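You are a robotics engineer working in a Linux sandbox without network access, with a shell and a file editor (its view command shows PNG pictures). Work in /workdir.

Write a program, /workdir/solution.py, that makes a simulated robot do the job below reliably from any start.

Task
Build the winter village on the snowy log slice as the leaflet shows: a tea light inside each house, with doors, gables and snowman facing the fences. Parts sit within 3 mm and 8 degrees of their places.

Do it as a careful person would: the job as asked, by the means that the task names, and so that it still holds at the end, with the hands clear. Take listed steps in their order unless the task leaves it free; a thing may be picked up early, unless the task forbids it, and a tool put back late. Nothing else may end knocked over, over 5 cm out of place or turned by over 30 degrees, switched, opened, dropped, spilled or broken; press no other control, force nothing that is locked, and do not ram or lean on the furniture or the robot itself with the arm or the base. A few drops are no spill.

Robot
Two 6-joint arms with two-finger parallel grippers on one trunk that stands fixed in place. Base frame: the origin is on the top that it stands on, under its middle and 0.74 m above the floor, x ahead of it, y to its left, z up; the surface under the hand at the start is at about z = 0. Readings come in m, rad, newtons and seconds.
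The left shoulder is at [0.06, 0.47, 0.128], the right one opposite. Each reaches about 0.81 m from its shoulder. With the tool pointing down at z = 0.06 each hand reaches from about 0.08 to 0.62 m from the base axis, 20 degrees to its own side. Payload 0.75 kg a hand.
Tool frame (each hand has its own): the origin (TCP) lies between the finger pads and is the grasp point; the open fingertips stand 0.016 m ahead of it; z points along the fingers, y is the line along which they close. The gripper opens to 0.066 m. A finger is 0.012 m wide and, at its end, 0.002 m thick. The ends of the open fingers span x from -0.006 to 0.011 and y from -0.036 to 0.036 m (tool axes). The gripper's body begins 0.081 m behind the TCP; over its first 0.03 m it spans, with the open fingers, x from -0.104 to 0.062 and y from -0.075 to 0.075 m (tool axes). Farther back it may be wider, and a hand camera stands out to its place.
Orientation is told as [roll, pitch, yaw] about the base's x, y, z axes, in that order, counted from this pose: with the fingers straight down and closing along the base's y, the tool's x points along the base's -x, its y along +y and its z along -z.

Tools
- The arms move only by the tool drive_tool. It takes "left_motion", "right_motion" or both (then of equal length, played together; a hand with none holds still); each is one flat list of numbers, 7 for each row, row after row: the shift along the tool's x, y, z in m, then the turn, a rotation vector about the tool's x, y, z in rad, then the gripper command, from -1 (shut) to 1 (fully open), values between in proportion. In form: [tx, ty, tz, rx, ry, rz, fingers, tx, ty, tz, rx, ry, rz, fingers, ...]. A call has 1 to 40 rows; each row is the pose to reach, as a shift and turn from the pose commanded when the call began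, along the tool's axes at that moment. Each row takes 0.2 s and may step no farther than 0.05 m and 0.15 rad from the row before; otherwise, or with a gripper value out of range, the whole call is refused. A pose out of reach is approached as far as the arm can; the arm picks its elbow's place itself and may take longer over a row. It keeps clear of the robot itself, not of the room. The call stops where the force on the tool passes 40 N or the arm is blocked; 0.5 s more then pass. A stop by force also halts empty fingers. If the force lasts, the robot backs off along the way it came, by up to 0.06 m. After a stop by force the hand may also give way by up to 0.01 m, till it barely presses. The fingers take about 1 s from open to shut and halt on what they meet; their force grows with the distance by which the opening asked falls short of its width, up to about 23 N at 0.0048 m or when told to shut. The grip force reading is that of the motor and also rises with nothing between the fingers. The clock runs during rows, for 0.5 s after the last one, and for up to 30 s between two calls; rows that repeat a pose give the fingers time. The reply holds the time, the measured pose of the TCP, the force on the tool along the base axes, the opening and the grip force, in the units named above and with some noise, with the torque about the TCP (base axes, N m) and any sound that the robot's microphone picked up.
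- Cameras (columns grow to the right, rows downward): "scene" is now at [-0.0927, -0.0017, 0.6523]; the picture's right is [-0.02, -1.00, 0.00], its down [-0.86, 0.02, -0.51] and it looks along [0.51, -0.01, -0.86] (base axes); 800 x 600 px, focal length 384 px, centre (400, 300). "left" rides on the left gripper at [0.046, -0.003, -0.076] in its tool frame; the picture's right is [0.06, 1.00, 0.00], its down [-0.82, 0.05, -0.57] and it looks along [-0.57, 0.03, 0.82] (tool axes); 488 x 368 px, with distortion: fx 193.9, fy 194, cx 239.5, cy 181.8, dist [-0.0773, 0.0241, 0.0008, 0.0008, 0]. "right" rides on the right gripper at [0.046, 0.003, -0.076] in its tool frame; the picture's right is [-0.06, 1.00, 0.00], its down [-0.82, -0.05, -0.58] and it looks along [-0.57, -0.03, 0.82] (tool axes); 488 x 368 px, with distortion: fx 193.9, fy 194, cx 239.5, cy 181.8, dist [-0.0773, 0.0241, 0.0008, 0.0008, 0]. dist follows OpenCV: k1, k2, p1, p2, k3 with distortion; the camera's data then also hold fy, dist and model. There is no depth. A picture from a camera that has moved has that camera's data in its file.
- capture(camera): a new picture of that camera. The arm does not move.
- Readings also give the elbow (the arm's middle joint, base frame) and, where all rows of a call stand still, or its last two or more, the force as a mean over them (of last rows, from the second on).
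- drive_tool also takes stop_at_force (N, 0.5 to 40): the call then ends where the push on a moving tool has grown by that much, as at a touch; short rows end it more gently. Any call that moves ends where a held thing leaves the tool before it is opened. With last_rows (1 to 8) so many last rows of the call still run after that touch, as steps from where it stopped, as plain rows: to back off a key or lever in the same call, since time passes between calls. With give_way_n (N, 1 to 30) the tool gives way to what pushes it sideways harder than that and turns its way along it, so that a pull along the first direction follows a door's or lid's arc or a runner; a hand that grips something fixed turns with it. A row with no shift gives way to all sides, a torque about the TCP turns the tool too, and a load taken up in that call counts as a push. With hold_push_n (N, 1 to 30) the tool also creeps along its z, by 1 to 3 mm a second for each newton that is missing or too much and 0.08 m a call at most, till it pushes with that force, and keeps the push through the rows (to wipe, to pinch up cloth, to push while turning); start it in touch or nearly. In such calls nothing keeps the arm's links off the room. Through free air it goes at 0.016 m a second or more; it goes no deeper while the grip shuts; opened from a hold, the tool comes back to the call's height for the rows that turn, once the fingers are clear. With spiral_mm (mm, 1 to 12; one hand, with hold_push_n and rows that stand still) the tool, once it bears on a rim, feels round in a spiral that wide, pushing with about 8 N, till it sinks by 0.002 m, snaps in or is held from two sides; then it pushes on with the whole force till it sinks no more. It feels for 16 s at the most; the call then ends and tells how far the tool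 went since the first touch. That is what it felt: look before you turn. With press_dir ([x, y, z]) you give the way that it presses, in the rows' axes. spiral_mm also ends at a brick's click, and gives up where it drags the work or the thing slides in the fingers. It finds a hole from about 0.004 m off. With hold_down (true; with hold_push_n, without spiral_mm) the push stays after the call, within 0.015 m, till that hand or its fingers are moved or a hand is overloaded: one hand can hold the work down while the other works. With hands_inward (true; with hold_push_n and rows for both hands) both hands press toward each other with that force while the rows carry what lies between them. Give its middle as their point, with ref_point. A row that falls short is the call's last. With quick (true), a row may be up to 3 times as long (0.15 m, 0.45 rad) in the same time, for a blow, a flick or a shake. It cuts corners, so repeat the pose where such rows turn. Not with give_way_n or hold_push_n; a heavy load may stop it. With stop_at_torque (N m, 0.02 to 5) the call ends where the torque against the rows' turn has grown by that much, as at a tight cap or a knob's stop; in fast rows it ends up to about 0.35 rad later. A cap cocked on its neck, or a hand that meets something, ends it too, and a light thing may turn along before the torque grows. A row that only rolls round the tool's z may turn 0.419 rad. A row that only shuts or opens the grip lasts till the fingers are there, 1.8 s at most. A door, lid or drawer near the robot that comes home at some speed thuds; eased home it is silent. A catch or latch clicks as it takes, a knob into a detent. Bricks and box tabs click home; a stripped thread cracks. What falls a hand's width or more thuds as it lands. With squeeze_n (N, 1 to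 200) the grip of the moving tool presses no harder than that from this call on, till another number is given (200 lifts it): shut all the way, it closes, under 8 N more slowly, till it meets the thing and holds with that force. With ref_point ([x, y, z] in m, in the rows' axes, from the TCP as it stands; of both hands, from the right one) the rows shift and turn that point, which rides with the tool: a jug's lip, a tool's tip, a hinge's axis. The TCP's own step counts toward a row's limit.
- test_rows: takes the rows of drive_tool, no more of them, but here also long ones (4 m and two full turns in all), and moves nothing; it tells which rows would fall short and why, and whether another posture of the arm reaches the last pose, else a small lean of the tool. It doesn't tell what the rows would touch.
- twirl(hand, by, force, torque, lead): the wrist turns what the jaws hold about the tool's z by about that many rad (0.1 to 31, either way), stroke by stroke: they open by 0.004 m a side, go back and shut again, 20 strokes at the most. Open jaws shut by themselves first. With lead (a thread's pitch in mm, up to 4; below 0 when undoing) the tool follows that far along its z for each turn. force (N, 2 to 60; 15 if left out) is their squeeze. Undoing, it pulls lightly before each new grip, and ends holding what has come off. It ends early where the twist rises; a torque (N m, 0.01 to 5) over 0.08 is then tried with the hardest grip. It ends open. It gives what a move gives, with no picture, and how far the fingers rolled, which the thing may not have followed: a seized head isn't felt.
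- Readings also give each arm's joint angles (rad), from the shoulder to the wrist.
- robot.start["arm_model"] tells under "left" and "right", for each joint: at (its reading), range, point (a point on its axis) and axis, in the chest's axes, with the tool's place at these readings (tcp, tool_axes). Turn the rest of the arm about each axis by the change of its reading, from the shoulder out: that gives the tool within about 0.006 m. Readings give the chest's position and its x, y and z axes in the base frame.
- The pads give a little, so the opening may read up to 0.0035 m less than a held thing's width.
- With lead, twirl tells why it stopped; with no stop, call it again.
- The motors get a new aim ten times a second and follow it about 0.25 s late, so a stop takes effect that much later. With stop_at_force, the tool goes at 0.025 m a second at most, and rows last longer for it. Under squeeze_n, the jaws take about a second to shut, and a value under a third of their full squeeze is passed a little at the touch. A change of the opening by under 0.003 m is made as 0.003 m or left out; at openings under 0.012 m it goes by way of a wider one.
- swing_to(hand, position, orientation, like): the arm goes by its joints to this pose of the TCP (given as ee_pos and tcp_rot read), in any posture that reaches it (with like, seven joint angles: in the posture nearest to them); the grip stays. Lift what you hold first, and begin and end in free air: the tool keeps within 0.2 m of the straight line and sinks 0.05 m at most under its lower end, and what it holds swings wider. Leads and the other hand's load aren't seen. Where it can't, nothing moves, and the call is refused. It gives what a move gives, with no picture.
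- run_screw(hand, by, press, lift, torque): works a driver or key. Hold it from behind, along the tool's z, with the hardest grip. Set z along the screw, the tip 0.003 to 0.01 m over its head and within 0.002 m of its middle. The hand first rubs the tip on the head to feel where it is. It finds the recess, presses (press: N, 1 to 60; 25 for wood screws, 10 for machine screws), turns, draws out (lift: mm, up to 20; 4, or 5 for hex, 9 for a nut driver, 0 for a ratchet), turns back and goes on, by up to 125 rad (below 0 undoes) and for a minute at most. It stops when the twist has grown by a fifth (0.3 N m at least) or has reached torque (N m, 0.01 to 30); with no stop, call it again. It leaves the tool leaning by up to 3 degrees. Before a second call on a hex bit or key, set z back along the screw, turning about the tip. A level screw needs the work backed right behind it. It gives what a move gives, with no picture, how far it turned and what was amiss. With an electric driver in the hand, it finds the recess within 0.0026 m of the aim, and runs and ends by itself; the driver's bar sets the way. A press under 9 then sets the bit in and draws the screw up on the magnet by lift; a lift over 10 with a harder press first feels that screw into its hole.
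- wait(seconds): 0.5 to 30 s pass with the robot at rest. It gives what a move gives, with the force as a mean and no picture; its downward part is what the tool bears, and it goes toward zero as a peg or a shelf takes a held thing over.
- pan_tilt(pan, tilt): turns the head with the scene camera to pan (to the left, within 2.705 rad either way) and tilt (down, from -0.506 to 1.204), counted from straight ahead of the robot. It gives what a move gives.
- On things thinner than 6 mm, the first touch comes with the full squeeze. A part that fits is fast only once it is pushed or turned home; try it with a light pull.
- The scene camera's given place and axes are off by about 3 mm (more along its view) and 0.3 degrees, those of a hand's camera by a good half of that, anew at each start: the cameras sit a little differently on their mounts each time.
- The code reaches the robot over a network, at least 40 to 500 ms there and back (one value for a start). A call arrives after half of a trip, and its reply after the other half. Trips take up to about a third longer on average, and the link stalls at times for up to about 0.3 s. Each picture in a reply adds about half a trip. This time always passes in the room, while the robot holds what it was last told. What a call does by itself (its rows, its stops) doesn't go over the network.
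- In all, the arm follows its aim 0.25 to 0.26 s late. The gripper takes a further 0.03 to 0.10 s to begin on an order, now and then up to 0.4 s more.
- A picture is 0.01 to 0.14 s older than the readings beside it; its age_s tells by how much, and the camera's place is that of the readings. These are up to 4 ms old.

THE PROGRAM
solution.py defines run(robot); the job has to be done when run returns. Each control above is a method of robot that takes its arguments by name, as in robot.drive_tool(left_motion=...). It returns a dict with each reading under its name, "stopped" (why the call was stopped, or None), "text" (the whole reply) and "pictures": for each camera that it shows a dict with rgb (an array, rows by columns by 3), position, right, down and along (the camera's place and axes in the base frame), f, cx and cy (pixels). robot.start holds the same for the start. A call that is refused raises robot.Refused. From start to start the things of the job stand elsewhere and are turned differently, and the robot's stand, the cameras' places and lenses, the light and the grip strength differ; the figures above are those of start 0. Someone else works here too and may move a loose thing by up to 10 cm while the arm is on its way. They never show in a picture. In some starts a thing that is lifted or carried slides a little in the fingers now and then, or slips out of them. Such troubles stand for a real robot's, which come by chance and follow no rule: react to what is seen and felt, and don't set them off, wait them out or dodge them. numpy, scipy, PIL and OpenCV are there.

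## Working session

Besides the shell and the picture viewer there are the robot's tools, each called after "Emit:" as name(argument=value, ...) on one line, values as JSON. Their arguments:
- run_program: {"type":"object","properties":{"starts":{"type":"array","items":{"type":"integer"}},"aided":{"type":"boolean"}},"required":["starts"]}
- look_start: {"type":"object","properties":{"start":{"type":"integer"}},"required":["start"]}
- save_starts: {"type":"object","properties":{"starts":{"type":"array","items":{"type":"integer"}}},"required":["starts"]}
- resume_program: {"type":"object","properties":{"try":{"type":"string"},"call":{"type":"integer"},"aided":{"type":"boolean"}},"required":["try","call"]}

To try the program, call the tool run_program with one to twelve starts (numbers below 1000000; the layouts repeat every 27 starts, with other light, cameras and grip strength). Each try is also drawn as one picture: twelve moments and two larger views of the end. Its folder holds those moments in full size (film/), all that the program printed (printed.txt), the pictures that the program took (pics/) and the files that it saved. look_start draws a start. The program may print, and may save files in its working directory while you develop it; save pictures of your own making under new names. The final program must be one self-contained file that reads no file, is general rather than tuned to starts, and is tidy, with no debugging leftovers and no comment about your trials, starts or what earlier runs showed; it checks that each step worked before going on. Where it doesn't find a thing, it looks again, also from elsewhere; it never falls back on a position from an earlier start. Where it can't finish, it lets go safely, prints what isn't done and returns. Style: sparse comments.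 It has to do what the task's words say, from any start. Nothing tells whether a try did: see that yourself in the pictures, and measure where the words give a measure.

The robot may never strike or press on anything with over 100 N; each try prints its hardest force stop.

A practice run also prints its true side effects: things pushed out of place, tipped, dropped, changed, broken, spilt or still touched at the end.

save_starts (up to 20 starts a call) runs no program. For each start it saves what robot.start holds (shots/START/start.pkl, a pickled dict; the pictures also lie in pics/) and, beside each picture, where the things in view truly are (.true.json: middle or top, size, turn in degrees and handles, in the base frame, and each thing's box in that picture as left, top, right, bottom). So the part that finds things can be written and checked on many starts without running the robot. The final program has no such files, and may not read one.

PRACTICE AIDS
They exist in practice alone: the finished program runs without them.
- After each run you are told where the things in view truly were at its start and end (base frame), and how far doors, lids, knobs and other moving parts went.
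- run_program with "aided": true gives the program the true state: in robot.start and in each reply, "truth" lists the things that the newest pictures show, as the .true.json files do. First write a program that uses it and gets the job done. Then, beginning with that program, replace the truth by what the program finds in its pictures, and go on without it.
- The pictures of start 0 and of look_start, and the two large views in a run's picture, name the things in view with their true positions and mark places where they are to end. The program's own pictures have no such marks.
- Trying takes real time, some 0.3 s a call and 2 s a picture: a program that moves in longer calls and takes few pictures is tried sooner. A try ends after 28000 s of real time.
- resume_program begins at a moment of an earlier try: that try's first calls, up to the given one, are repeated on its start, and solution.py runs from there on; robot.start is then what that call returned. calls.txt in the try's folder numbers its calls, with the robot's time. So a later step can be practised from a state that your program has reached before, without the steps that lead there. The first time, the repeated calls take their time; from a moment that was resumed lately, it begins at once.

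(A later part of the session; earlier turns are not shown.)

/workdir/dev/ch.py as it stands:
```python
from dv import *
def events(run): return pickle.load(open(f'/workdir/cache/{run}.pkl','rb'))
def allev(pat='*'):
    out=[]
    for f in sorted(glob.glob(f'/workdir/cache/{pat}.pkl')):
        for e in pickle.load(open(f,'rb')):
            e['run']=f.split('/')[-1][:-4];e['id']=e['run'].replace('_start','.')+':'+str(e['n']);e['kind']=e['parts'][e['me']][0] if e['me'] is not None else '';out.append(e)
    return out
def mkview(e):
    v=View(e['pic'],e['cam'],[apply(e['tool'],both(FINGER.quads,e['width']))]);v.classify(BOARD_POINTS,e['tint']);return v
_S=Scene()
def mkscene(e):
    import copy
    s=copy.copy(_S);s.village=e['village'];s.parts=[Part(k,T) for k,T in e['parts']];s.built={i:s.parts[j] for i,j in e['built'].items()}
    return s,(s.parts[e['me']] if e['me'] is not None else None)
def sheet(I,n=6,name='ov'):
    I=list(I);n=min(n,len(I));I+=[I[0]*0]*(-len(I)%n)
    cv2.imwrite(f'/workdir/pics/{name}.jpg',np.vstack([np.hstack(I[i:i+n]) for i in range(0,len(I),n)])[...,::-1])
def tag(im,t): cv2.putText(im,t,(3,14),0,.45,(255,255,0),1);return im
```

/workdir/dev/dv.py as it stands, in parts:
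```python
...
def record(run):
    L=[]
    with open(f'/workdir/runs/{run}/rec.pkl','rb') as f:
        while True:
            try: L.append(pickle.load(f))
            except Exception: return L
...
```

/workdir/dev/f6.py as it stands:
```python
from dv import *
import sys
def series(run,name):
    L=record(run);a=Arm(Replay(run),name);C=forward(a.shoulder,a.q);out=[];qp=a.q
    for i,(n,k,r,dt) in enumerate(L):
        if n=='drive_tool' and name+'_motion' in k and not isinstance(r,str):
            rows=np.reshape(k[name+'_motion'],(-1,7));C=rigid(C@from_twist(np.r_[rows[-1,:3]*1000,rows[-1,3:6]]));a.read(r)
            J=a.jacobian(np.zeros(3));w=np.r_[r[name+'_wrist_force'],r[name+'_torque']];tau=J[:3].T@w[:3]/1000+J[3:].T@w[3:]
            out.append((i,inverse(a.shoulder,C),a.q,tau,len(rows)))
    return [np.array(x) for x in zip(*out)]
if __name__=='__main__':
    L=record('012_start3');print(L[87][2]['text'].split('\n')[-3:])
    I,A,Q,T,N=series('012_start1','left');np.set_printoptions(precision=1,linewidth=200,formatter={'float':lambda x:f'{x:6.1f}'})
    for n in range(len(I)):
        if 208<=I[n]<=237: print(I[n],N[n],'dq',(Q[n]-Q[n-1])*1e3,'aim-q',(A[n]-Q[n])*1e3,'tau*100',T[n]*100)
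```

Emit:
run_program(starts=[17,23,4,5,6,9,10,11])

```text
start 17: the program ran to its end; ended at 947 s after 525 calls; force stops 0; side effects: none; picture: runs/019_start17/film.png
truly, at the start (base frame, m): snowy log slice middle [0.33, 0.0, 0.027], turned -90.0 degrees; battery tea light middle [0.223, 0.383, 0.03], turned -60.0 degrees; red cottage middle [0.403, 0.39, 0.035], turned -169.0 degrees; red gabled roof middle [0.381, -0.411, 0.029], turned -117.0 degrees; battery tea light middle [0.163, 0.078, 0.03], turned 16.0 degrees; white chapel middle [0.394, 0.268, 0.035], turned 53.0 degrees; white gabled roof middle [0.42, -0.265, 0.032], turned -100.0 degrees; battery tea light middle [0.143, 0.263, 0.024], turned 49.0 degrees; blue cottage middle [0.278, 0.311, 0.035], turned 65.0 degrees; blue gabled roof middle [0.271, -0.348, 0.032], turned 140.0 degrees; clock tower middle [0.425, 0.195, 0.058], turned -90.0 degrees; tower spire middle [0.43, -0.185, 0.041], turned -70.0 degrees; green village fir middle [0.6, 0.24, 0.014], turned 91.0 degrees; green village fir middle [0.28, 0.218, 0.055], turned -57.0 degrees; teal village fir middle [0.347, -0.316, 0.043], turned -133.0 degrees; picket fence middle [0.21, -0.255, 0.029], turned -90.0 degrees
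truly, at the end (base frame, m): snowy log slice middle [0.33, 0.0, 0.027], turned -90.0 degrees; red cottage middle [0.348, 0.089, 0.059], turned -90.0 degrees; red gabled roof middle [0.348, 0.089, 0.095], turned 90.0 degrees; white chapel middle [0.388, 0.013, 0.059], turned -90.0 degrees; white gabled roof middle [0.389, 0.013, 0.095], turned 90.0 degrees; blue cottage middle [0.346, -0.094, 0.059], turned -90.0 degrees; blue gabled roof middle [0.347, -0.093, 0.095], turned -90.0 degrees; clock tower middle [0.396, -0.041, 0.078], turned 0.0 degrees; tower spire middle [0.392, -0.091, 0.071], turned 138.0 degrees; green village fir middle [0.6, 0.24, 0.014], turned 91.0 degrees; green village fir middle [0.28, 0.218, 0.055], turned -57.0 degrees; teal village fir middle [0.347, -0.316, 0.043], turned -133.0 degrees; picket fence middle [0.21, -0.255, 0.029], turned -90.0 degrees; picket fence middle [0.21, -0.345, 0.029], turned -90.0 degrees; little snowman middle [0.175, -0.145, 0.04], turned 113.0 degrees; model street lantern middle [0.32, -0.205, 0.049], turned -90.0 degrees
Not done: the fence (right slot).
END calls 526 wall 1145 in calls 1074

start 23: the program ran to its end; ended at 1213 s after 716 calls; force stops 0; side effects: none; picture: runs/019_start23/film.png
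truly, at the start (base frame, m): snowy log slice middle [0.33, 0.0, 0.027], turned -90.0 degrees; battery tea light middle [0.135, 0.335, 0.018], turned 117.0 degrees; red cottage middle [0.392, 0.355, 0.035], turned 17.0 degrees; red gabled roof middle [0.417, -0.42, 0.027], turned -155.0 degrees; battery tea light middle [0.161, 0.218, 0.03], turned 28.0 degrees; white chapel middle [0.533, 0.307, 0.024], turned -13.0 degrees; white gabled roof middle [0.455, -0.261, 0.032], turned 54.0 degrees; battery tea light middle [0.143, 0.159, 0.024], turned 64.0 degrees; blue cottage middle [0.304, 0.374, 0.035], turned -127.0 degrees; blue gabled roof middle [0.32, -0.355, 0.032], turned -10.0 degrees; clock tower middle [0.443, 0.186, 0.058], turned -15.0 degrees; tower spire middle [0.43, -0.185, 0.041], turned -70.0 degrees; green village fir middle [0.293, 0.26, 0.055], turned -175.0 degrees; green village fir middle [0.31, 0.205, 0.055], turned -90.0 degrees; teal village fir middle [0.456, -0.335, 0.043], turned 163.0 degrees; picket fence middle [0.21, -0.255, 0.029], turned -90.0 degrees
truly, at the end (base frame, m): snowy log slice middle [0.331, 0.0, 0.027], turned -90.0 degrees; red cottage middle [0.349, 0.089, 0.059], turned -90.0 degrees; red gabled roof middle [0.349, 0.089, 0.095], turned -90.0 degrees; white chapel middle [0.389, 0.013, 0.059], turned -90.0 degrees; white gabled roof middle [0.389, 0.013, 0.095], turned 91.0 degrees; blue cottage middle [0.347, -0.093, 0.059], turned -90.0 degrees; blue gabled roof middle [0.348, -0.093, 0.095], turned 90.0 degrees; clock tower middle [0.397, -0.041, 0.078], turned 0.0 degrees; tower spire middle [0.397, -0.041, 0.143], turned 0.0 degrees; green village fir middle [0.404, 0.069, 0.075], turned 165.0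 degrees; green village fir middle [0.292, 0.112, 0.075], turned -107.0 degrees; teal village fir middle [0.287, -0.108, 0.063], turned -156.0 degrees; picket fence middle [0.256, -0.047, 0.049], turned -90.0 degrees; picket fence middle [0.257, 0.054, 0.054], turned -90.0 degrees; little snowman middle [0.308, 0.023, 0.06], turned -88.0 degrees; model street lantern middle [0.313, -0.03, 0.069], turned -103.0 degrees
[717] clutter 262
END calls 717 wall 1524 in calls 1439

start 4: the program ran to its end; ended at 866 s after 440 calls; force stops 3, the hardest at 49 N; side effects: none; picture: runs/019_start4/film.png
truly, at the start (base frame, m): snowy log slice middle [0.33, 0.0, 0.027], turned -90.0 degrees; battery tea light middle [0.131, 0.297, 0.018], turned 23.0 degrees; red cottage middle [0.489, 0.393, 0.031], turned 85.0 degrees; red gabled roof middle [0.44, -0.418, 0.026], turned -97.0 degrees; battery tea light middle [0.209, 0.269, 0.03], turned -179.0 degrees; white chapel middle [0.395, 0.304, 0.035], turned 101.0 degrees; white gabled roof middle [0.404, -0.316, 0.032], turned -114.0 degrees; battery tea light middle [0.177, 0.0, 0.03], turned -18.0 degrees; blue cottage middle [0.295, 0.34, 0.035], turned -154.0 degrees; blue gabled roof middle [0.32, -0.355, 0.032], turned -10.0 degrees; clock tower middle [0.385, 0.187, 0.058], turned -61.0 degrees; tower spire middle [0.386, -0.19, 0.041], turned -94.0 degrees; green village fir middle [0.32, 0.275, 0.055], turned -90.0 degrees; green village fir middle [0.31, 0.205, 0.055], turned -90.0 degrees; teal village fir middle [0.293, -0.28, 0.043], turned -31.0 degrees; picket fence middle [0.21, -0.255, 0.029], turned -90.0 degrees
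truly, at the end (base frame, m): snowy log slice middle [0.33, 0.0, 0.027], turned -90.0 degrees; battery tea light middle [0.389, 0.012, 0.05], turned 82.0 degrees; red cottage middle [0.348, 0.088, 0.059], turned -90.0 degrees; red gabled roof middle [0.44, -0.418, 0.026], turned -96.0 degrees; battery tea light middle [0.349, 0.088, 0.05], turned 170.0 degrees; white chapel middle [0.389, 0.011, 0.059], turned -90.0 degrees; white gabled roof middle [0.404, -0.316, 0.032], turned -114.0 degrees; battery tea light middle [0.346, -0.094, 0.05], turned 0.0 degrees; blue cottage middle [0.346, -0.094, 0.059], turned -90.0 degrees; blue gabled roof middle [0.32, -0.355, 0.032], turned -10.0 degrees; clock tower middle [0.385, 0.187, 0.058], turned -62.0 degrees; tower spire middle [0.386, -0.19, 0.041], turned -94.0 degrees; green village fir middle [0.32, 0.275, 0.055], turned -90.0 degrees; green village fir middle [0.31, 0.205, 0.055], turned -90.0 degrees; teal village fir middle [0.293, -0.28, 0.043], turned -31.0 degrees; picket fence middle [0.21, -0.255, 0.029], turned -90.0 degrees
Not done: the fence (right slot).
END calls 441 wall 790 in calls 699

start 5: the program ran to its end; ended at 1222 s after 715 calls; force stops 0; side effects: none; picture: runs/019_start5/film.png
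truly, at the start (base frame, m): snowy log slice middle [0.33, 0.0, 0.027], turned -90.0 degrees; battery tea light middle [0.206, 0.396, 0.03], turned 132.0 degrees; red cottage middle [0.38, 0.25, 0.035], turned 167.0 degrees; red gabled roof middle [0.44, -0.371, 0.032], turned 68.0 degrees; battery tea light middle [0.235, 0.242, 0.03], turned -92.0 degrees; white chapel middle [0.468, 0.261, 0.035], turned -99.0 degrees; white gabled roof middle [0.42, -0.265, 0.032], turned -100.0 degrees; battery tea light middle [0.127, 0.252, 0.018], turned 149.0 degrees; blue cottage middle [0.333, 0.384, 0.035], turned 54.0 degrees; blue gabled roof middle [0.32, -0.355, 0.032], turned -10.0 degrees; clock tower middle [0.425, 0.195, 0.058], turned -90.0 degrees; tower spire middle [0.418, -0.188, 0.041], turned -130.0 degrees; green village fir middle [0.3, 0.305, 0.055], turned 153.0 degrees; green village fir middle [0.31, 0.205, 0.055], turned -90.0 degrees; teal village fir middle [0.32, -0.27, 0.043], turned -90.0 degrees; picket fence middle [0.21, -0.255, 0.029], turned -90.0 degrees
truly, at the end (base frame, m): snowy log slice middle [0.33, 0.0, 0.027], turned -90.0 degrees; red cottage middle [0.349, 0.087, 0.059], turned -90.0 degrees; red gabled roof middle [0.349, 0.087, 0.095], turned -90.0 degrees; white chapel middle [0.389, 0.012, 0.059], turned -90.0 degrees; white gabled roof middle [0.389, 0.013, 0.095], turned 90.0 degrees; blue cottage middle [0.347, -0.094, 0.059], turned -90.0 degrees; blue gabled roof middle [0.347, -0.093, 0.095], turned 90.0 degrees; clock tower middle [0.396, -0.042, 0.078], turned -90.0 degrees; tower spire middle [0.396, -0.041, 0.143], turned 90.0 degrees; green village fir middle [0.292, 0.112, 0.075], turned 121.0 degrees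; green village fir middle [0.404, 0.068, 0.075], turned 109.0 degrees; teal village fir middle [0.286, -0.108, 0.063], turned 130.0 degrees; picket fence middle [0.21, -0.255, 0.029], turned -90.0 degrees; picket fence middle [0.21, -0.345, 0.029], turned -90.0 degrees; little snowman middle [0.138, -0.288, 0.028], turned -130.0 degrees; model street lantern middle [0.312, -0.03, 0.069], turned -57.0 degrees
Not done: the fence (right slot).
END calls 716 wall 1462 in calls 1374

start 6: the program ran to its end; ended at 1498 s after 797 calls; force stops 1, the hardest at 42 N; side effects: none; picture: runs/019_start6/film.png
truly, at the start (base frame, m): snowy log slice middle [0.33, 0.0, 0.027], turned -90.0 degrees; battery tea light middle [0.218, 0.383, 0.03], turned 5.0 degrees; red cottage middle [0.475, 0.375, 0.035], turned 141.0 degrees; red gabled roof middle [0.406, -0.376, 0.032], turned -59.0 degrees; battery tea light middle [0.12, 0.137, 0.018], turned 115.0 degrees; white chapel middle [0.42, 0.272, 0.035], turned -170.0 degrees; white gabled roof middle [0.42, -0.265, 0.032], turned -100.0 degrees; battery tea light middle [0.145, -0.022, 0.024], turned -36.0 degrees; blue cottage middle [0.286, 0.346, 0.035], turned -113.0 degrees; blue gabled roof middle [0.289, -0.391, 0.032], turned -92.0 degrees; clock tower middle [0.398, 0.183, 0.058], turned 176.0 degrees; tower spire middle [0.396, -0.182, 0.041], turned 3.0 degrees; green village fir middle [0.293, 0.266, 0.055], turned -8.0 degrees; green village fir middle [0.342, 0.212, 0.055], turned -97.0 degrees; teal village fir middle [0.359, -0.274, 0.043], turned 0.0 degrees; picket fence middle [0.21, -0.255, 0.029], turned -90.0 degrees
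truly, at the end (base frame, m): snowy log slice middle [0.331, 0.001, 0.027], turned -90.0 degrees; red cottage middle [0.35, 0.089, 0.059], turned -90.0 degrees; red gabled roof middle [0.35, 0.09, 0.095], turned -90.0 degrees; white chapel middle [0.389, 0.012, 0.059], turned -90.0 degrees; white gabled roof middle [0.389, 0.012, 0.095], turned 90.0 degrees; blue cottage middle [0.346, -0.093, 0.059], turned -90.0 degrees; blue gabled roof middle [0.347, -0.092, 0.095], turned -90.0 degrees; clock tower middle [0.396, -0.041, 0.078], turned 180.0 degrees; tower spire middle [0.396, -0.041, 0.143], turned 0.0 degrees; green village fir middle [0.293, 0.113, 0.075], turned 134.0 degrees; green village fir middle [0.406, 0.068, 0.075], turned -111.0 degrees; teal village fir middle [0.286, -0.107, 0.063], turned -141.0 degrees; picket fence middle [0.296, -0.43, 0.017], turned -180.0 degrees; picket fence middle [0.257, 0.049, 0.049], turned 90.0 degrees; little snowman middle [0.308, 0.023, 0.06], turned -90.0 degrees; model street lantern middle [0.313, -0.029, 0.069], turned -103.0 degrees
Not done: the fence (right slot).
END calls 798 wall 1870 in calls 1770

start 9: the program ran to its end; ended at 1196 s after 698 calls; force stops 0; side effects: none; picture: runs/019_start9/film.png
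truly, at the start (base frame, m): snowy log slice middle [0.33, 0.0, 0.027], turned -90.0 degrees; battery tea light middle [0.17, 0.312, 0.03], turned 22.0 degrees; red cottage middle [0.403, 0.388, 0.035], turned 55.0 degrees; red gabled roof middle [0.449, -0.349, 0.032], turned -53.0 degrees; battery tea light middle [0.242, 0.268, 0.03], turned -70.0 degrees; white chapel middle [0.461, 0.272, 0.035], turned -142.0 degrees; white gabled roof middle [0.42, -0.265, 0.032], turned -100.0 degrees; battery tea light middle [0.17, -0.075, 0.03], turned 79.0 degrees; blue cottage middle [0.479, 0.362, 0.035], turned 103.0 degrees; blue gabled roof middle [0.303, -0.382, 0.032], turned 97.0 degrees; clock tower middle [0.346, 0.193, 0.058], turned -23.0 degrees; tower spire middle [0.43, -0.185, 0.041], turned -70.0 degrees; green village fir middle [0.277, 0.367, 0.055], turned 94.0 degrees; green village fir middle [0.283, 0.198, 0.055], turned 167.0 degrees; teal village fir middle [0.362, -0.349, 0.043], turned 109.0 degrees; picket fence middle [0.21, -0.255, 0.029], turned -90.0 degrees
truly, at the end (base frame, m): snowy log slice middle [0.33, 0.0, 0.027], turned -90.0 degrees; red cottage middle [0.349, 0.089, 0.059], turned -90.0 degrees; red gabled roof middle [0.349, 0.088, 0.095], turned -90.0 degrees; white chapel middle [0.389, 0.013, 0.059], turned -90.0 degrees; white gabled roof middle [0.389, 0.013, 0.095], turned 90.0 degrees; blue cottage middle [0.346, -0.094, 0.059], turned -90.0 degrees; blue gabled roof middle [0.346, -0.094, 0.095], turned -90.0 degrees; clock tower middle [0.396, -0.041, 0.078], turned 0.0 degrees; tower spire middle [0.396, -0.041, 0.143], turned -90.0 degrees; green village fir middle [0.292, 0.112, 0.075], turned -151.0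 degrees; green village fir middle [0.404, 0.068, 0.075], turned 172.0 degrees; teal village fir middle [0.286, -0.108, 0.063], turned -11.0 degrees; picket fence middle [0.257, -0.045, 0.054], turned -90.0 degrees; picket fence middle [0.256, 0.049, 0.049], turned -90.0 degrees; little snowman middle [0.308, 0.023, 0.06], turned -89.0 degrees; model street lantern middle [0.312, -0.029, 0.069], turned -98.0 degrees
[699] clutter 266
END calls 699 wall 1416 in calls 1333

start 10: the program ran to its end; ended at 359 s after 154 calls; force stops 0; side effects: none; picture: runs/019_start10/film.png
truly, at the start (base frame, m): snowy log slice middle [0.33, 0.0, 0.027], turned -90.0 degrees; battery tea light middle [0.192, 0.363, 0.03], turned 145.0 degrees; red cottage middle [0.4, 0.359, 0.035], turned -66.0 degrees; red gabled roof middle [0.448, -0.421, 0.026], turned -84.0 degrees; battery tea light middle [0.164, 0.023, 0.03], turned -66.0 degrees; white chapel middle [0.491, 0.364, 0.032], turned 127.0 degrees; white gabled roof middle [0.458, -0.286, 0.032], turned -88.0 degrees; battery tea light middle [0.166, 0.189, 0.03], turned -120.0 degrees; blue cottage middle [0.292, 0.382, 0.035], turned 139.0 degrees; blue gabled roof middle [0.301, -0.334, 0.032], turned 155.0 degrees; clock tower middle [0.386, 0.207, 0.058], turned 85.0 degrees; tower spire middle [0.382, -0.186, 0.041], turned -174.0 degrees; green village fir middle [0.434, 0.281, 0.055], turned 21.0 degrees; green village fir middle [0.31, 0.205, 0.055], turned -90.0 degrees; teal village fir middle [0.395, -0.242, 0.043], turned -122.0 degrees; picket fence middle [0.21, -0.255, 0.029], turned -90.0 degrees
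truly, at the end (base frame, m): snowy log slice middle [0.33, 0.0, 0.027], turned -90.0 degrees; battery tea light middle [0.192, 0.363, 0.03], turned 145.0 degrees; red cottage middle [0.4, 0.359, 0.035], turned -66.0 degrees; red gabled roof middle [0.448, -0.421, 0.026], turned -84.0 degrees; battery tea light middle [0.164, 0.023, 0.03], turned -66.0 degrees; white chapel middle [0.491, 0.364, 0.032], turned 127.0 degrees; white gabled roof middle [0.458, -0.286, 0.032], turned -88.0 degrees; battery tea light middle [0.166, 0.189, 0.03], turned -120.0 degrees; blue cottage middle [0.292, 0.382, 0.035], turned 139.0 degrees; blue gabled roof middle [0.301, -0.334, 0.032], turned 155.0 degrees; clock tower middle [0.386, 0.207, 0.058], turned 85.0 degrees; tower spire middle [0.382, -0.186, 0.041], turned -174.0 degrees; green village fir middle [0.434, 0.281, 0.055], turned 21.0 degrees; green village fir middle [0.31, 0.205, 0.055], turned -90.0 degrees; teal village fir middle [0.395, -0.242, 0.043], turned -122.0 degrees; picket fence middle [0.21, -0.255, 0.029], turned -90.0 degrees
Not done: the fence (right slot).
END calls 155 wall 344 in calls 275

start 11: the program ran to its end; ended at 1409 s after 796 calls; force stops 0; side effects: none; picture: runs/019_start11/film.png
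truly, at the start (base frame, m): snowy log slice middle [0.33, 0.0, 0.027], turned -90.0 degrees; battery tea light middle [0.143, 0.328, 0.024], turned -68.0 degrees; red cottage middle [0.498, 0.362, 0.031], turned -42.0 degrees; battery tea light middle [0.134, 0.201, 0.018], turned -112.0 degrees; white chapel middle [0.398, 0.277, 0.035], turned 136.0 degrees; white gabled roof middle [0.42, -0.265, 0.032], turned -100.0 degrees; battery tea light middle [0.163, 0.129, 0.03], turned 16.0 degrees; blue cottage middle [0.333, 0.372, 0.035], turned 54.0 degrees; blue gabled roof middle [0.307, -0.399, 0.032], turned 66.0 degrees; clock tower middle [0.425, 0.195, 0.058], turned -90.0 degrees; tower spire middle [0.43, -0.185, 0.041], turned -70.0 degrees; green village fir middle [0.275, 0.266, 0.055], turned -135.0 degrees; green village fir middle [0.28, 0.201, 0.055], turned 9.0 degrees; teal village fir middle [0.284, -0.296, 0.043], turned 169.0 degrees; picket fence middle [0.21, -0.255, 0.029], turned -90.0 degrees; picket fence middle [0.21, -0.345, 0.029], turned -90.0 degrees
truly, at the end (base frame, m): snowy log slice middle [0.328, 0.001, 0.027], turned -90.0 degrees; red cottage middle [0.346, 0.089, 0.059], turned -89.0 degrees; red gabled roof middle [0.346, 0.089, 0.095], turned -89.0 degrees; white chapel middle [0.386, 0.014, 0.059], turned -89.0 degrees; white gabled roof middle [0.386, 0.014, 0.095], turned 91.0 degrees; blue cottage middle [0.345, -0.093, 0.059], turned -89.0 degrees; blue gabled roof middle [0.345, -0.093, 0.095], turned 91.0 degrees; clock tower middle [0.395, -0.041, 0.078], turned -89.0 degrees; tower spire middle [0.394, -0.04, 0.143], turned -89.0 degrees; green village fir middle [0.289, 0.113, 0.075], turned -157.0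 degrees; green village fir middle [0.401, 0.07, 0.075], turned -150.0 degrees; teal village fir middle [0.285, -0.107, 0.063], turned 30.0 degrees; picket fence middle [0.254, -0.045, 0.054], turned -89.0 degrees; picket fence middle [0.252, 0.05, 0.054], turned -89.0 degrees; little snowman middle [0.305, 0.023, 0.06], turned -87.0 degrees; model street lantern middle [0.31, -0.029, 0.069], turned -103.0 degrees
[797] clutter 402
END calls 797 wall 1803 in calls 1704
```

```bash
cd /workdir; export OMP_NUM_THREADS=1 OPENBLAS_NUM_THREADS=1; cp -r src src_019; (cd dev; (for s in 17 23 4 5; do python cache.py 019_start$s; done) > /tmp/a.txt 2>&1 & (for s in 6 9 10 11; do python cache.py 019_start$s; done) > /tmp/b.txt 2>&1 &) ; for s in 17 23 4 5 6 9 10 11; do echo == $s; grep -B1 "Setback\|Error" runs/019_start$s/log.txt | grep -v '^--' | cut -c1-150; done
```

```text
== 17
[390] look spire [-0.7 3.5 0.1 0.0 0.0 0.3] 0.11 0.11 123.36
Setback: the spire is no longer where it was
[461] SEATED tower [-0.1 1.3 -2.1 0.2 0.3 0.8] 0.73 [-0.8 1.0 -0.6 -0.1 -0.7 -0.4] 0.69
Setback: no way to bring the spire to its place
[489] clutter 315
Setback: no way to bring the spire to its place
[522] PLAN 10 spire 14.56 True right 37.00 43.00 <398.4 -96.5 58.1 yaw -42.2 tilt 30.0> <388.2 -41.9 130.5 yaw -179.3 tilt 30.3>
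Setback: no free way for the hand
== 23
== 4
[94] look tea light [-3.9 -0.9 -0.0 1.2 -0.1 2.2] 0.19 0.19 71.61
Setback: the tea light is no longer where it was
[136] look tea light [0.3 -2.2 -0.0 1.6 -0.2 0.3] 0.30 0.30 78.94
Setback: the tea light is no longer where it was
[166] clutter 418
Setback: the tea light is not to be seen
[332] look red roof [2.3 23.3 -0.1 18.2 -4.9 30.9] 0.17 0.32 111.12
Setback: the red roof is no longer where it was
[370] PLAN 6 red roof 18.60 True right 66.00 66.00 <535.7 -257.9 18.8 yaw 77.5 tilt 52.5> <342.6 88.3 94.9 yaw -0.1 tilt 52.5>
Setback: stopped in row 21 (right hand): the force on the tool passed its limit at 49 N (the readings are from after the stop); the commanded pose is 
[403] PLAN 6 red roof 20.08 False right 66.00 66.00 <535.8 -257.1 18.1 yaw -95.5 tilt 22.3> <366.8 -480.0 18.6 yaw 0.0 tilt 22.5>
Setback: stopped in row 18 (right hand): the force on the tool passed its limit at 44 N (the readings are from after the stop); the commanded pose is 
[436] PLAN 6 red roof 20.78 True right 66.00 66.00 <534.3 -255.1 18.1 yaw 88.3 tilt 52.2> <342.3 88.2 94.9 yaw 0.0 tilt 52.5>
Setback: stopped in row 20 (right hand): the force on the tool passed its limit at 49 N (the readings are from after the stop); the commanded pose is 
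== 5
[141] look white house [-16.4 44.6 0.5 0.0 -0.0 6.6] 0.13 0.23 257.53
Setback: the white house is no longer where it was
[501] SEATED green fir [-14.5 0.7 -2.3 8.2 1.3 -0.5] 0.19 [-0.0 -0.1 -0.0 -0.1 -0.0 0.1] 0.06
Setback: the green fir does not sit in its place
[620] SEATED lamp [0.7 -0.6 -0.0 -0.1 -1.4 -0.9] 0.54 [0.1 -0.5 0.0 0.0 -0.1 0.0] 0.54
Setback: the snowman is not to be seen
[658] clutter 365
Setback: the snowman is not to be seen
[683] clutter 552
Setback: the snowman is not to be seen
[714] clutter 390
Setback: the snowman is not to be seen
== 6
[317] look tower [35.3 -6.2 0.1 31.2 29.1 29.0] 0.15 0.26 200.30
Setback: the tower is no longer where it was
[357] look tower [1.7 0.7 0.1 -3.4 3.2 4.9] 0.33 0.33 116.96
Setback: the tower is no longer where it was
[693] settle [0.4 4.2 -1.0 13.9 0.7 -1.1] [-49.5 -0.0 242.1 110.6 -310.2 -59.5] [0.8 -19.1 -3.2 2.7 -7.1 -0.6]
Setback: stopped in row 7 (right hand): the force on the tool passed its limit at 42 N (the readings are from after the stop); the commanded pose is n
[732] clutter 508
Setback: no way to bring the fence to its place
[763] clutter 482
Setback: no way to bring the fence to its place
[792] clutter 537
Setback: no way to bring the fence to its place
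== 9
[189] look blue house [-27.0 -32.8 0.4 -0.0 0.0 -12.1] 0.08 0.18 252.21
Setback: the blue house is no longer where it was
[239] PLAN 5 blue house 3.45 True left 48.30 62.30 <404.9 306.8 78.8 yaw -86.5 tilt 30.3> <347.0 -86.9 76.8 yaw 90.0 tilt 29.7>
Setback: stopped in row 5 (left hand): the held thing left the tool; the commanded pose is now the measured one
== 10
[40] look tea light [-0.1 0.0 -0.0 -0.0 -0.0 0.0] 0.00 0.00 37.06
Setback: the tea light is no longer where it was
[80] look tea light [0.4 0.0 0.0 0.0 0.0 0.0] 0.01 0.01 38.29
Setback: the tea light is no longer where it was
[120] look tea light [-0.0 0.5 0.0 -0.0 -0.0 0.0] 0.02 0.02 35.97
Setback: the tea light is no longer where it was
[152] look tea light [0.1 0.1 -0.0 -0.0 0.0 -0.0] 0.01 0.01 39.74
Setback: the tea light is no longer where it was
== 11
[305] look tower [-2.7 -3.4 -0.1 -1.5 5.5 0.1] 0.26 0.26 108.37
Setback: the tower is no longer where it was
[351] look tower [1.1 3.3 0.0 -1.0 0.2 0.5] 0.20 0.20 191.95
Setback: the tower is no longer where it was
[389] look tower [24.5 10.5 -0.0 -12.5 -5.8 -37.0] 0.12 0.23 197.20
Setback: the tower is no longer where it was
```

```bash
cd /workdir; for s in 23 9 11; do echo == $s; awk '/PLAN 16/{on=1} on' runs/019_start$s/log.txt | grep -E "lower|fence" | grep -v "keep\|look\|PLAN" | cut -c1-130; done
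```

```text
== 23
[636] grip fence [0.2 -0.7 0.1 0.1 -0.1 -0.1] 3.20 4
[638] hold fence [0.5 0.1 0.1 0.6 0.1 0.6] 0.42 [-0.6 -0.0 0.4 0.8 4.3 0.7] 0.49 3.20
[640] hold fence [0.2 0.2 0.1 0.6 -0.4 0.5] 0.23 [-0.9 0.3 1.2 0.1 9.0 0.3] 0.34 3.20
[643] hold fence [0.0 0.0 -0.0 0.2 -0.1 -0.2] 0.55 [-1.4 0.2 -3.2 0.4 -9.9 -0.8] 0.55 3.20
[644] lower 2 4.41 4.59 0.50 False [255.9 45.8]
[645] lower 1 8.32 6.20 5.50 True [256.7 45.9]
[646] lower 11 8.32 6.77 2.20 False [257.0 49.4]
[647] lower 2 12.23 7.19 3.90 True [256.7 49.1]
[648] lower 11 12.23 7.85 3.30 True [257.1 51.5]
[650] hold fence [-0.0 0.1 -0.1 -0.2 -0.0 -0.1] 0.37 [-1.4 0.2 -0.9 0.1 2.5 -0.3] 0.45 3.20
[650] PECK fence 0 [0.6 0.3 -0.1 0.3 -0.3 0.2] [256.8 47.8] 10 [0.1 3.8 3.0 -2.5 0.1 0.0]
[654] SEATED fence [1.1 4.7 3.4 -2.7 0.0 -0.2] 0.57 [1.1 -0.1 0.0 0.0 0.2 -0.3] 0.55
[661] grip fence [-1.0 0.4 -1.4 0.2 -0.4 -0.2] 3.20 4
[663] hold fence [-0.3 0.2 -0.1 0.2 0.7 0.6] 0.66 [-0.4 0.2 -0.1 0.3 2.0 0.7] 0.67 3.20
[665] hold fence [-0.4 0.2 -0.0 0.3 0.0 0.3] 0.43 [0.5 0.2 -0.6 0.6 -11.8 0.4] 0.43 3.20
[667] hold fence [-0.3 0.1 -0.0 0.2 -0.1 0.7] 0.52 [-1.6 0.1 -1.4 0.3 -6.6 0.4] 0.50 3.20
[669] lower 2 3.29 2.50 0.80 False [257.5 -47.0]
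[670] lower 1 6.08 2.80 4.00 True [257.5 -47.2]
[671] lower 11 6.08 3.50 4.40 True [257.7 -47.6]
[672] lower 11 6.08 7.58 1.40 False [257.3 -47.6]
[673] lower 1 8.87 7.58 2.00 False [257.3 -47.5]
[674] lower 1 11.65 11.79 1.60 False [256.9 -48.1]
[676] hold fence [-0.5 0.0 -0.1 0.2 0.1 0.3] 0.46 [4.0 -0.0 -1.3 0.4 -3.1 0.5] 0.46 3.20
[676] PECK fence 0 [0.4 0.2 -0.1 -0.0 0.1 0.1] [256.5 -46.4] 10 [0.4 -1.6 -2.4 -1.2 0.3 0.2]
[680] SEATED fence [0.8 -1.3 -4.1 0.9 1.8 0.6] 0.51 [0.7 0.2 0.0 -0.1 0.3 1.0] 0.48
[717] SEATED fence [-0.2 2.5 -1.3 -0.3 1.1 -0.8] 0.32 [-0.1 -0.2 -0.1 0.1 -0.0 0.6] 0.31
[717] SEATED fence [0.3 0.1 -1.1 -1.2 -4.3 0.0] 0.35 [-0.4 0.2 -0.2 -0.1 -0.3 0.3] 0.38
== 9
[605] grip fence [-0.9 -0.8 -1.0 0.4 -0.1 -0.5] 3.10 4
[607] hold fence [0.6 0.2 -0.1 0.4 0.7 -0.1] 0.58 [3.0 -1.5 -10.5 5.0 -2.9 -0.0] 0.50 3.20
[609] hold fence [0.3 0.2 -0.0 0.3 0.1 0.2] 0.31 [-2.3 -0.1 -0.3 1.8 7.8 1.0] 0.40 3.20
[612] hold fence [-0.1 -0.3 -0.0 -0.6 0.0 -0.1] 0.42 [-0.8 -0.0 -0.3 -1.6 -2.0 -0.3] 0.47 3.20
[613] lower 2 4.44 2.11 1.80 False [257.9 46.4]
[614] lower 2 8.39 7.02 1.70 False [258.1 45.1]
[615] lower 2 12.33 7.62 6.30 True [258.2 45.7]
[616] lower 11 12.33 9.77 5.10 False [258.4 48.0]
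[617] lower 2 16.28 11.22 4.40 True [258.2 48.8]
[619] hold fence [0.9 -0.0 -0.0 -0.8 0.1 0.2] 0.54 [1.9 -0.1 -2.0 -1.8 11.8 0.6] 0.54 3.20
[619] PECK fence 0 [0.2 0.1 -0.0 0.4 -0.5 -0.1] [257.1 47.6] 10 [1.1 1.3 -1.1 -0.6 0.9 -0.2]
[623] SEATED fence [1.0 1.3 -0.8 -0.8 0.4 0.2] 0.66 [1.0 0.4 0.1 -0.1 0.2 0.2] 0.61
[630] grip fence [0.4 -0.4 -0.9 0.3 -0.3 -0.1] 3.20 4
[632] hold fence [-0.5 0.1 -0.2 0.4 -0.1 -0.5] 0.48 [0.7 0.1 -1.4 3.3 -3.2 -1.0] 0.56 3.20
[634] hold fence [1.6 -0.1 0.2 0.0 -0.5 0.3] 0.40 [1.2 0.4 -2.0 -4.9 -6.4 -0.3] 0.41 3.20
[636] hold fence [0.5 0.1 0.0 -0.2 -0.1 -0.2] 0.55 [-1.9 -0.1 -1.5 -1.7 -1.2 1.1] 0.39 3.20
[638] lower 2 3.31 0.24 3.10 False [256.9 -47.1]
[639] lower 2 6.13 2.33 5.60 True [257.2 -48.4]
[640] lower 11 6.13 3.72 4.10 True [257.9 -47.1]
[641] lower 11 6.13 6.03 2.50 False [258.6 -44.8]
[642] lower 1 8.94 6.43 4.60 True [258.6 -44.9]
[644] hold fence [0.0 0.9 0.1 -0.6 -0.1 0.4] 0.37 [-2.8 0.3 -2.6 -4.2 2.2 0.6] 0.58 3.20
[644] PECK fence 0 [-0.3 0.1 -0.0 0.8 -0.0 -0.4] [258.1 -50.0] 10 [0.5 5.4 6.0 -2.8 3.8 -0.3]
[648] hold fence [0.1 0.0 -0.1 -0.2 0.2 -0.0] 0.60 [-2.2 -0.1 -2.7 -0.3 -10.2 0.5] 0.58 3.20
[651] lower 2 3.31 2.79 0.40 False [256.4 -47.6]
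[652] lower 1 6.12 5.68 3.00 False [256.6 -48.2]
[653] lower 1 8.93 6.01 4.90 True [256.9 -48.2]
[654] lower 11 8.93 6.99 2.10 False [257.0 -45.8]
[655] lower 1 11.74 6.99 4.80 True [257.0 -45.9]
[656] lower 11 11.74 7.89 5.20 True [257.4 -44.3]
[658] hold fence [1.6 0.1 0.1 0.2 0.1 -0.2] 0.58 [2.1 0.3 -1.6 0.3 0.4 -0.5] 0.52 3.20
[658] PECK fence 1 [0.1 -0.4 0.0 0.7 -0.2 -0.4] [256.6 -46.1] 10 [0.8 2.0 2.3 -0.6 -0.3 0.8]
[662] SEATED fence [1.4 2.3 5.5 -1.4 -0.6 0.0] 0.53 [1.2 -0.1 -0.0 -0.0 0.1 -0.1] 0.55
[699] SEATED fence [-0.8 0.6 -1.5 0.3 1.3 0.4] 0.37 [-0.5 0.3 -0.3 -0.0 0.2 0.4] 0.37
[699] SEATED fence [0.8 1.5 -1.7 -0.1 -0.5 -0.7] 0.35 [0.4 0.5 -0.2 -0.0 0.3 -0.6] 0.34
== 11
[663] grip fence [-0.6 -0.8 -0.2 0.3 0.0 -0.2] 3.20 4
[665] hold fence [1.2 0.0 -0.1 0.3 0.5 0.1] 0.50 [2.3 -0.4 -6.8 4.3 -0.0 -0.1] 0.66 3.20
[667] hold fence [0.2 0.8 0.1 -1.2 -0.0 -0.1] 0.45 [-1.4 0.3 10.3 -1.7 -9.8 0.6] 0.49 3.20
[672] hold fence [0.4 0.5 0.2 -0.9 -0.3 -0.1] 0.44 [4.0 0.9 1.3 -3.7 -3.8 -0.1] 0.45 3.20
[678] lower 3 4.44 -2.07 11.90 True [257.2 47.6]
[679] lower 11 4.44 -0.08 10.90 True [257.4 48.9]
[680] lower 11 4.44 2.35 8.70 True [256.8 50.9]
[682] hold fence [-0.3 0.2 -0.1 -0.7 0.0 -0.1] 0.46 [-2.7 0.9 -2.1 -3.0 -7.2 -0.6] 0.36 3.20
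[682] PECK fence 0 [-0.8 0.6 -0.0 -0.2 -0.9 -0.1] [255.4 48.3] 10 [1.5 2.6 7.8 0.4 0.5 0.2]
[687] hold fence [-0.4 0.6 -0.0 -1.0 -0.3 0.0] 0.57 [-2.2 0.8 -3.1 -1.7 -7.0 -0.4] 0.43 3.40
[690] lower 2 4.43 -3.39 1.90 False [255.2 49.2]
[691] lower 3 8.37 -0.18 2.90 False [255.0 48.9]
[692] lower 3 12.30 1.79 3.80 False [255.1 48.6]
[693] lower 3 16.24 2.01 6.70 True [255.0 48.7]
[694] lower 11 16.24 2.10 7.00 True [255.0 48.7]
[695] lower 11 16.24 4.00 5.10 True [254.5 48.9]
[697] hold fence [0.2 -0.0 -0.1 -0.2 0.0 0.1] 0.47 [-2.1 0.6 -3.0 -3.6 -7.7 0.2] 0.54 3.20
[697] PECK fence 1 [0.2 -0.8 0.1 -0.2 -0.9 0.0] [252.7 48.6] 10 [1.8 0.3 5.5 -0.3 0.2 -0.0]
[701] SEATED fence [-0.5 0.9 5.8 -1.0 0.3 2.3] 0.36 [-0.3 -0.1 -0.0 0.0 -0.1 1.1] 0.34
[709] grip fence [0.3 -0.5 0.0 0.2 -0.5 -0.0] 3.20 4
[711] hold fence [0.1 0.2 -0.0 -0.1 -0.2 0.0] 0.47 [1.1 -0.8 -2.9 3.2 -1.9 1.8] 0.64 3.20
[713] hold fence [-0.2 0.5 0.0 -0.6 0.1 -0.4] 0.33 [-2.1 0.6 4.1 -0.5 0.5 -0.8] 0.36 3.20
[718] hold fence [0.1 0.3 0.1 -0.6 -0.4 -0.3] 0.51 [0.0 0.8 -1.2 -0.7 -2.5 -1.6] 0.39 3.20
[724] lower 2 3.27 -2.29 11.10 True [255.5 -48.8]
[725] lower 11 3.27 -0.53 8.80 True [256.4 -49.7]
[726] lower 11 3.27 1.97 6.10 True [256.7 -49.8]
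[728] hold fence [0.3 0.6 0.1 -0.3 -0.3 0.2] 0.43 [-0.4 0.9 2.9 -5.6 -1.9 0.3] 0.46 3.20
[728] PECK fence 0 [-0.3 0.8 -0.1 0.0 -0.1 -0.2] [254.5 -46.7] 10 [2.2 -3.1 7.4 -0.4 -0.1 -0.1]
[732] hold fence [0.8 0.6 0.2 -0.4 -0.3 -1.1] 0.50 [2.4 1.3 0.3 -0.8 -4.9 -3.0] 0.41 3.20
[738] lower 2 3.28 -0.47 0.90 False [255.8 -44.6]
[739] lower 2 6.07 0.64 3.60 True [255.6 -45.1]
[740] lower 11 6.07 1.97 4.00 True [255.6 -46.2]
[741] lower 11 6.07 3.45 1.60 False [255.9 -46.9]
[742] lower 2 8.85 3.45 9.30 True [255.9 -46.8]
[744] hold fence [-1.2 1.4 0.1 -0.8 -0.3 0.0] 0.50 [-1.4 0.1 0.8 -2.7 -0.3 1.1] 0.37 3.20
[744] PECK fence 1 [0.4 0.8 -0.2 0.7 -0.1 -0.1] [255.7 -48.7] 10 [0.2 2.1 6.7 -0.9 0.2 -1.0]
[747] hold fence [-1.1 0.5 -0.0 -0.6 -0.1 -0.3] 0.54 [0.8 0.2 1.6 -0.8 -2.2 0.4] 0.48 3.20
[750] lower 2 3.29 -1.89 0.50 False [255.6 -45.5]
[751] lower 2 6.08 2.90 1.10 False [255.6 -47.8]
[752] lower 2 8.87 3.10 6.10 True [255.7 -47.7]
[753] lower 11 8.87 3.48 5.80 True [256.1 -47.0]
[754] lower 11 8.87 3.80 4.00 True [256.2 -45.6]
[756] hold fence [-0.7 0.5 -0.1 0.6 0.0 0.5] 0.45 [2.9 0.4 0.3 0.1 -9.8 -0.4] 0.43 3.20
[756] PECK fence 2 [-0.2 -0.7 0.1 0.8 -0.2 -0.1] [253.9 -46.1] 10 [2.1 -0.0 5.2 -1.0 -1.4 -0.6]
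[760] SEATED fence [-0.3 1.2 10.2 -0.2 0.8 0.4] 0.64 [-0.3 -0.0 0.0 0.0 0.0 0.6] 0.61
[797] SEATED fence [-2.0 1.4 -4.8 2.3 -1.3 -0.1] 0.42 [-1.7 0.5 -0.3 -0.0 -0.1 -0.3] 0.42
[797] SEATED fence [-0.1 1.0 -1.2 1.1 1.5 -0.2] 0.38 [-0.1 0.4 -0.1 0.1 0.3 -0.7] 0.39
```

```bash
cd /workdir/dev; cat sv.py; ls -t f*.py | head -3; cat f8.py; ls /tmp/sv_* | wc -l; ls ../runs | cut -c1-3 | uniq -c | tr '\n' ' '; sed -n '/def truth/,/^def /p' viz.py; cat /tmp/a.txt /tmp/b.txt; for s in 4 10 6 11; do echo == $s; grep "found" ../runs/019_start$s/log.txt | grep -v "tilt 0.0" | cut -c1-90; done;  grep "found tea" ../runs/019_start10/log.txt
```

```text
from dv import *
import os
def surveyed(run,fresh=False):
    """views + job of a recorded survey (poses cached)"""
    f=f'/tmp/sv_{run}.pkl';n=lib.note;lib.note=lambda *a:None
    if fresh or not os.path.exists(f):
        j=Job(Loose(run));V=j.survey();V=V or j.views
        for v in V: v.colours=v.known=v.depth=v.grey=None
        pickle.dump((V,j.village),open(f,'wb'))
    V,vil=pickle.load(open(f,'rb'));j=Job(Loose(run));j.village=vil;lib.note=n
    for v in V: v.grey=v.rgb.astype(np.float32);v.classify(apply(j.board,BOARD_POINTS))
    return j,V
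f8.py
f7.py
f6.py
from f6 import *
import re
W=260;im=np.full((2*W,6*W,3),255,np.uint8);k=W/2/30
for row,run in enumerate(sys.argv[1:3]):
    log=open(f'../runs/{run}/log.txt').read();bad={int(m[1])-1+d for m in re.finditer(r'\[(\d+)\] lower',log) for d in range(0,4)}
    for name,col in (('left',(255,0,0)),('right',(0,0,255))):
        I,A,Q,T,N=series(run,name);ok=np.array([i not in bad for i in I]);S=A-Q
        for n in range(1,len(I)):
            near=ok&(abs(Q-Q[n]).max(1)<.09)&(abs(I-I[n])<70)
            if not ok[n] or near.sum()<6 or abs(Q[n]-Q[n-1]).max()>.05: continue
            c=(np.percentile(S[near],90,axis=0)+np.percentile(S[near],10,axis=0))/2;c[1]=-sag(Q[n])[1]
            for j in range(6):
                x,y=(A[n,j]-Q[n-1,j]-c[j])*1e3,(Q[n,j]-Q[n-1,j])*1e3;s=k/2 if j==1 else k
                if max(abs(x),abs(y))*s<W/2: cv2.circle(im,(int(W*j+W/2+x*s),int(W*row+W/2-y*s)),1,col,-1)
for r in range(2):
  for j in range(6):
    cv2.rectangle(im,(W*j,W*r),(W*j+W,W*r+W),(0,0,0));cv2.line(im,(W*j,W*r+W),(W*j+W,W*r),(0,160,0))
    for t in range(-20,21,10): im[W*r:W*r+W:5,int(W*j+W/2+t*k)]=100
cv2.imwrite('/workdir/pics/a.jpg',im)
6
      1 002       1 004       1 005       1 006       1 007       1 008       6 009       2 010       2 011       3 012       3 013       3 014       3 015       1 016       5 017       6 018       8 019 def truth(s):
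    seen={}
    for c in ['scene','left','right']:
        for t in json.load(open(f'/workdir/shots/{s}/pics/000_{c}.true.json'))['things']: seen[(t['name'],tuple(t['centre']))]=t
    return list(seen.values())
== 4
[38] found red house <485.1 391.0 9.1 yaw -95.9 tilt 14.9>
[38] found red roof <524.6 -247.9 21.2 yaw 175.1 tilt 51.3>
[38] found tea light <447.3 -412.5 35.8 yaw 135.3 tilt 127.1>
[132] found tea light <432.5 -394.0 42.6 yaw 174.9 tilt 111.6>
== 10
[38] found red roof <447.8 -414.0 9.0 yaw 5.9 tilt 23.2>
[38] found white house <486.4 365.3 8.7 yaw -50.8 tilt 18.5>
== 6
[38] found tower <494.7 -238.3 7.5 yaw -138.2 tilt 30.6>
[38] found tea light <154.7 -22.4 8.6 yaw 146.6 tilt 31.0>
[38] found snowman <123.0 -133.7 17.5 yaw 103.1 tilt 99.4>
[355] found tower <543.8 -239.7 81.7 yaw -129.8 tilt 145.7>
== 11
[38] found blue roof <307.3 -399.7 13.3 yaw 156.3 tilt 0.7>
[38] found red house <492.6 363.2 9.2 yaw -130.3 tilt 15.3>
[38] found tower <543.1 -247.2 82.4 yaw 136.5 tilt 147.5>
[38] found tea light <150.6 328.1 8.0 yaw -103.8 tilt 26.6>
[38] found red roof <495.5 -404.2 8.9 yaw 79.8 tilt 19.9>
[38] found snowman <122.8 -181.3 17.6 yaw -158.2 tilt 99.1>
[343] found tower <560.0 -253.4 69.5 yaw 119.0 tilt 135.2>
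[385] found tower <558.1 -244.8 67.0 yaw -153.1 tilt 138.6>
[38] found teal fir <395.6 -241.9 12.0 yaw 1.1 tilt 0.0>
[38] found tea light <165.8 189.5 12.0 yaw 142.6 tilt 0.0>
[38] found tea light <191.8 363.0 12.0 yaw 19.7 tilt 0.0>
[78] found tea light <165.9 189.2 12.0 yaw -99.1 tilt 0.0>
[118] found tea light <164.4 22.9 12.0 yaw -77.4 tilt 0.0>
[118] found tea light <191.6 362.6 12.0 yaw 151.9 tilt 0.0>
[150] found tea light <164.2 23.1 12.0 yaw -143.2 tilt 0.0>
```

```bash
cd /workdir/dev; cat > v1.py <<'E'
from ch import *
I=[]
for s in (4,6,11,10):
    L=record(f'019_start{s}');C=[(i,list(r[2]['pictures'].items())[0]) for i,r in enumerate(L[:42]) if r[0]=='capture']
    pick=[C[0],C[-5 if s!=10 else 1],C[-4 if s!=10 else 4],C[-3 if s!=10 else -1]]
    for i,(c,p) in pick: I.append(tag(cv2.resize(p['rgb'][::1 if c=='scene' else -1,::1 if c=='scene' else -1],(488,368)),f'{s}:{i} {c}'))
sheet(I,4)
E
python v1.py
```

```text
(no output)
```

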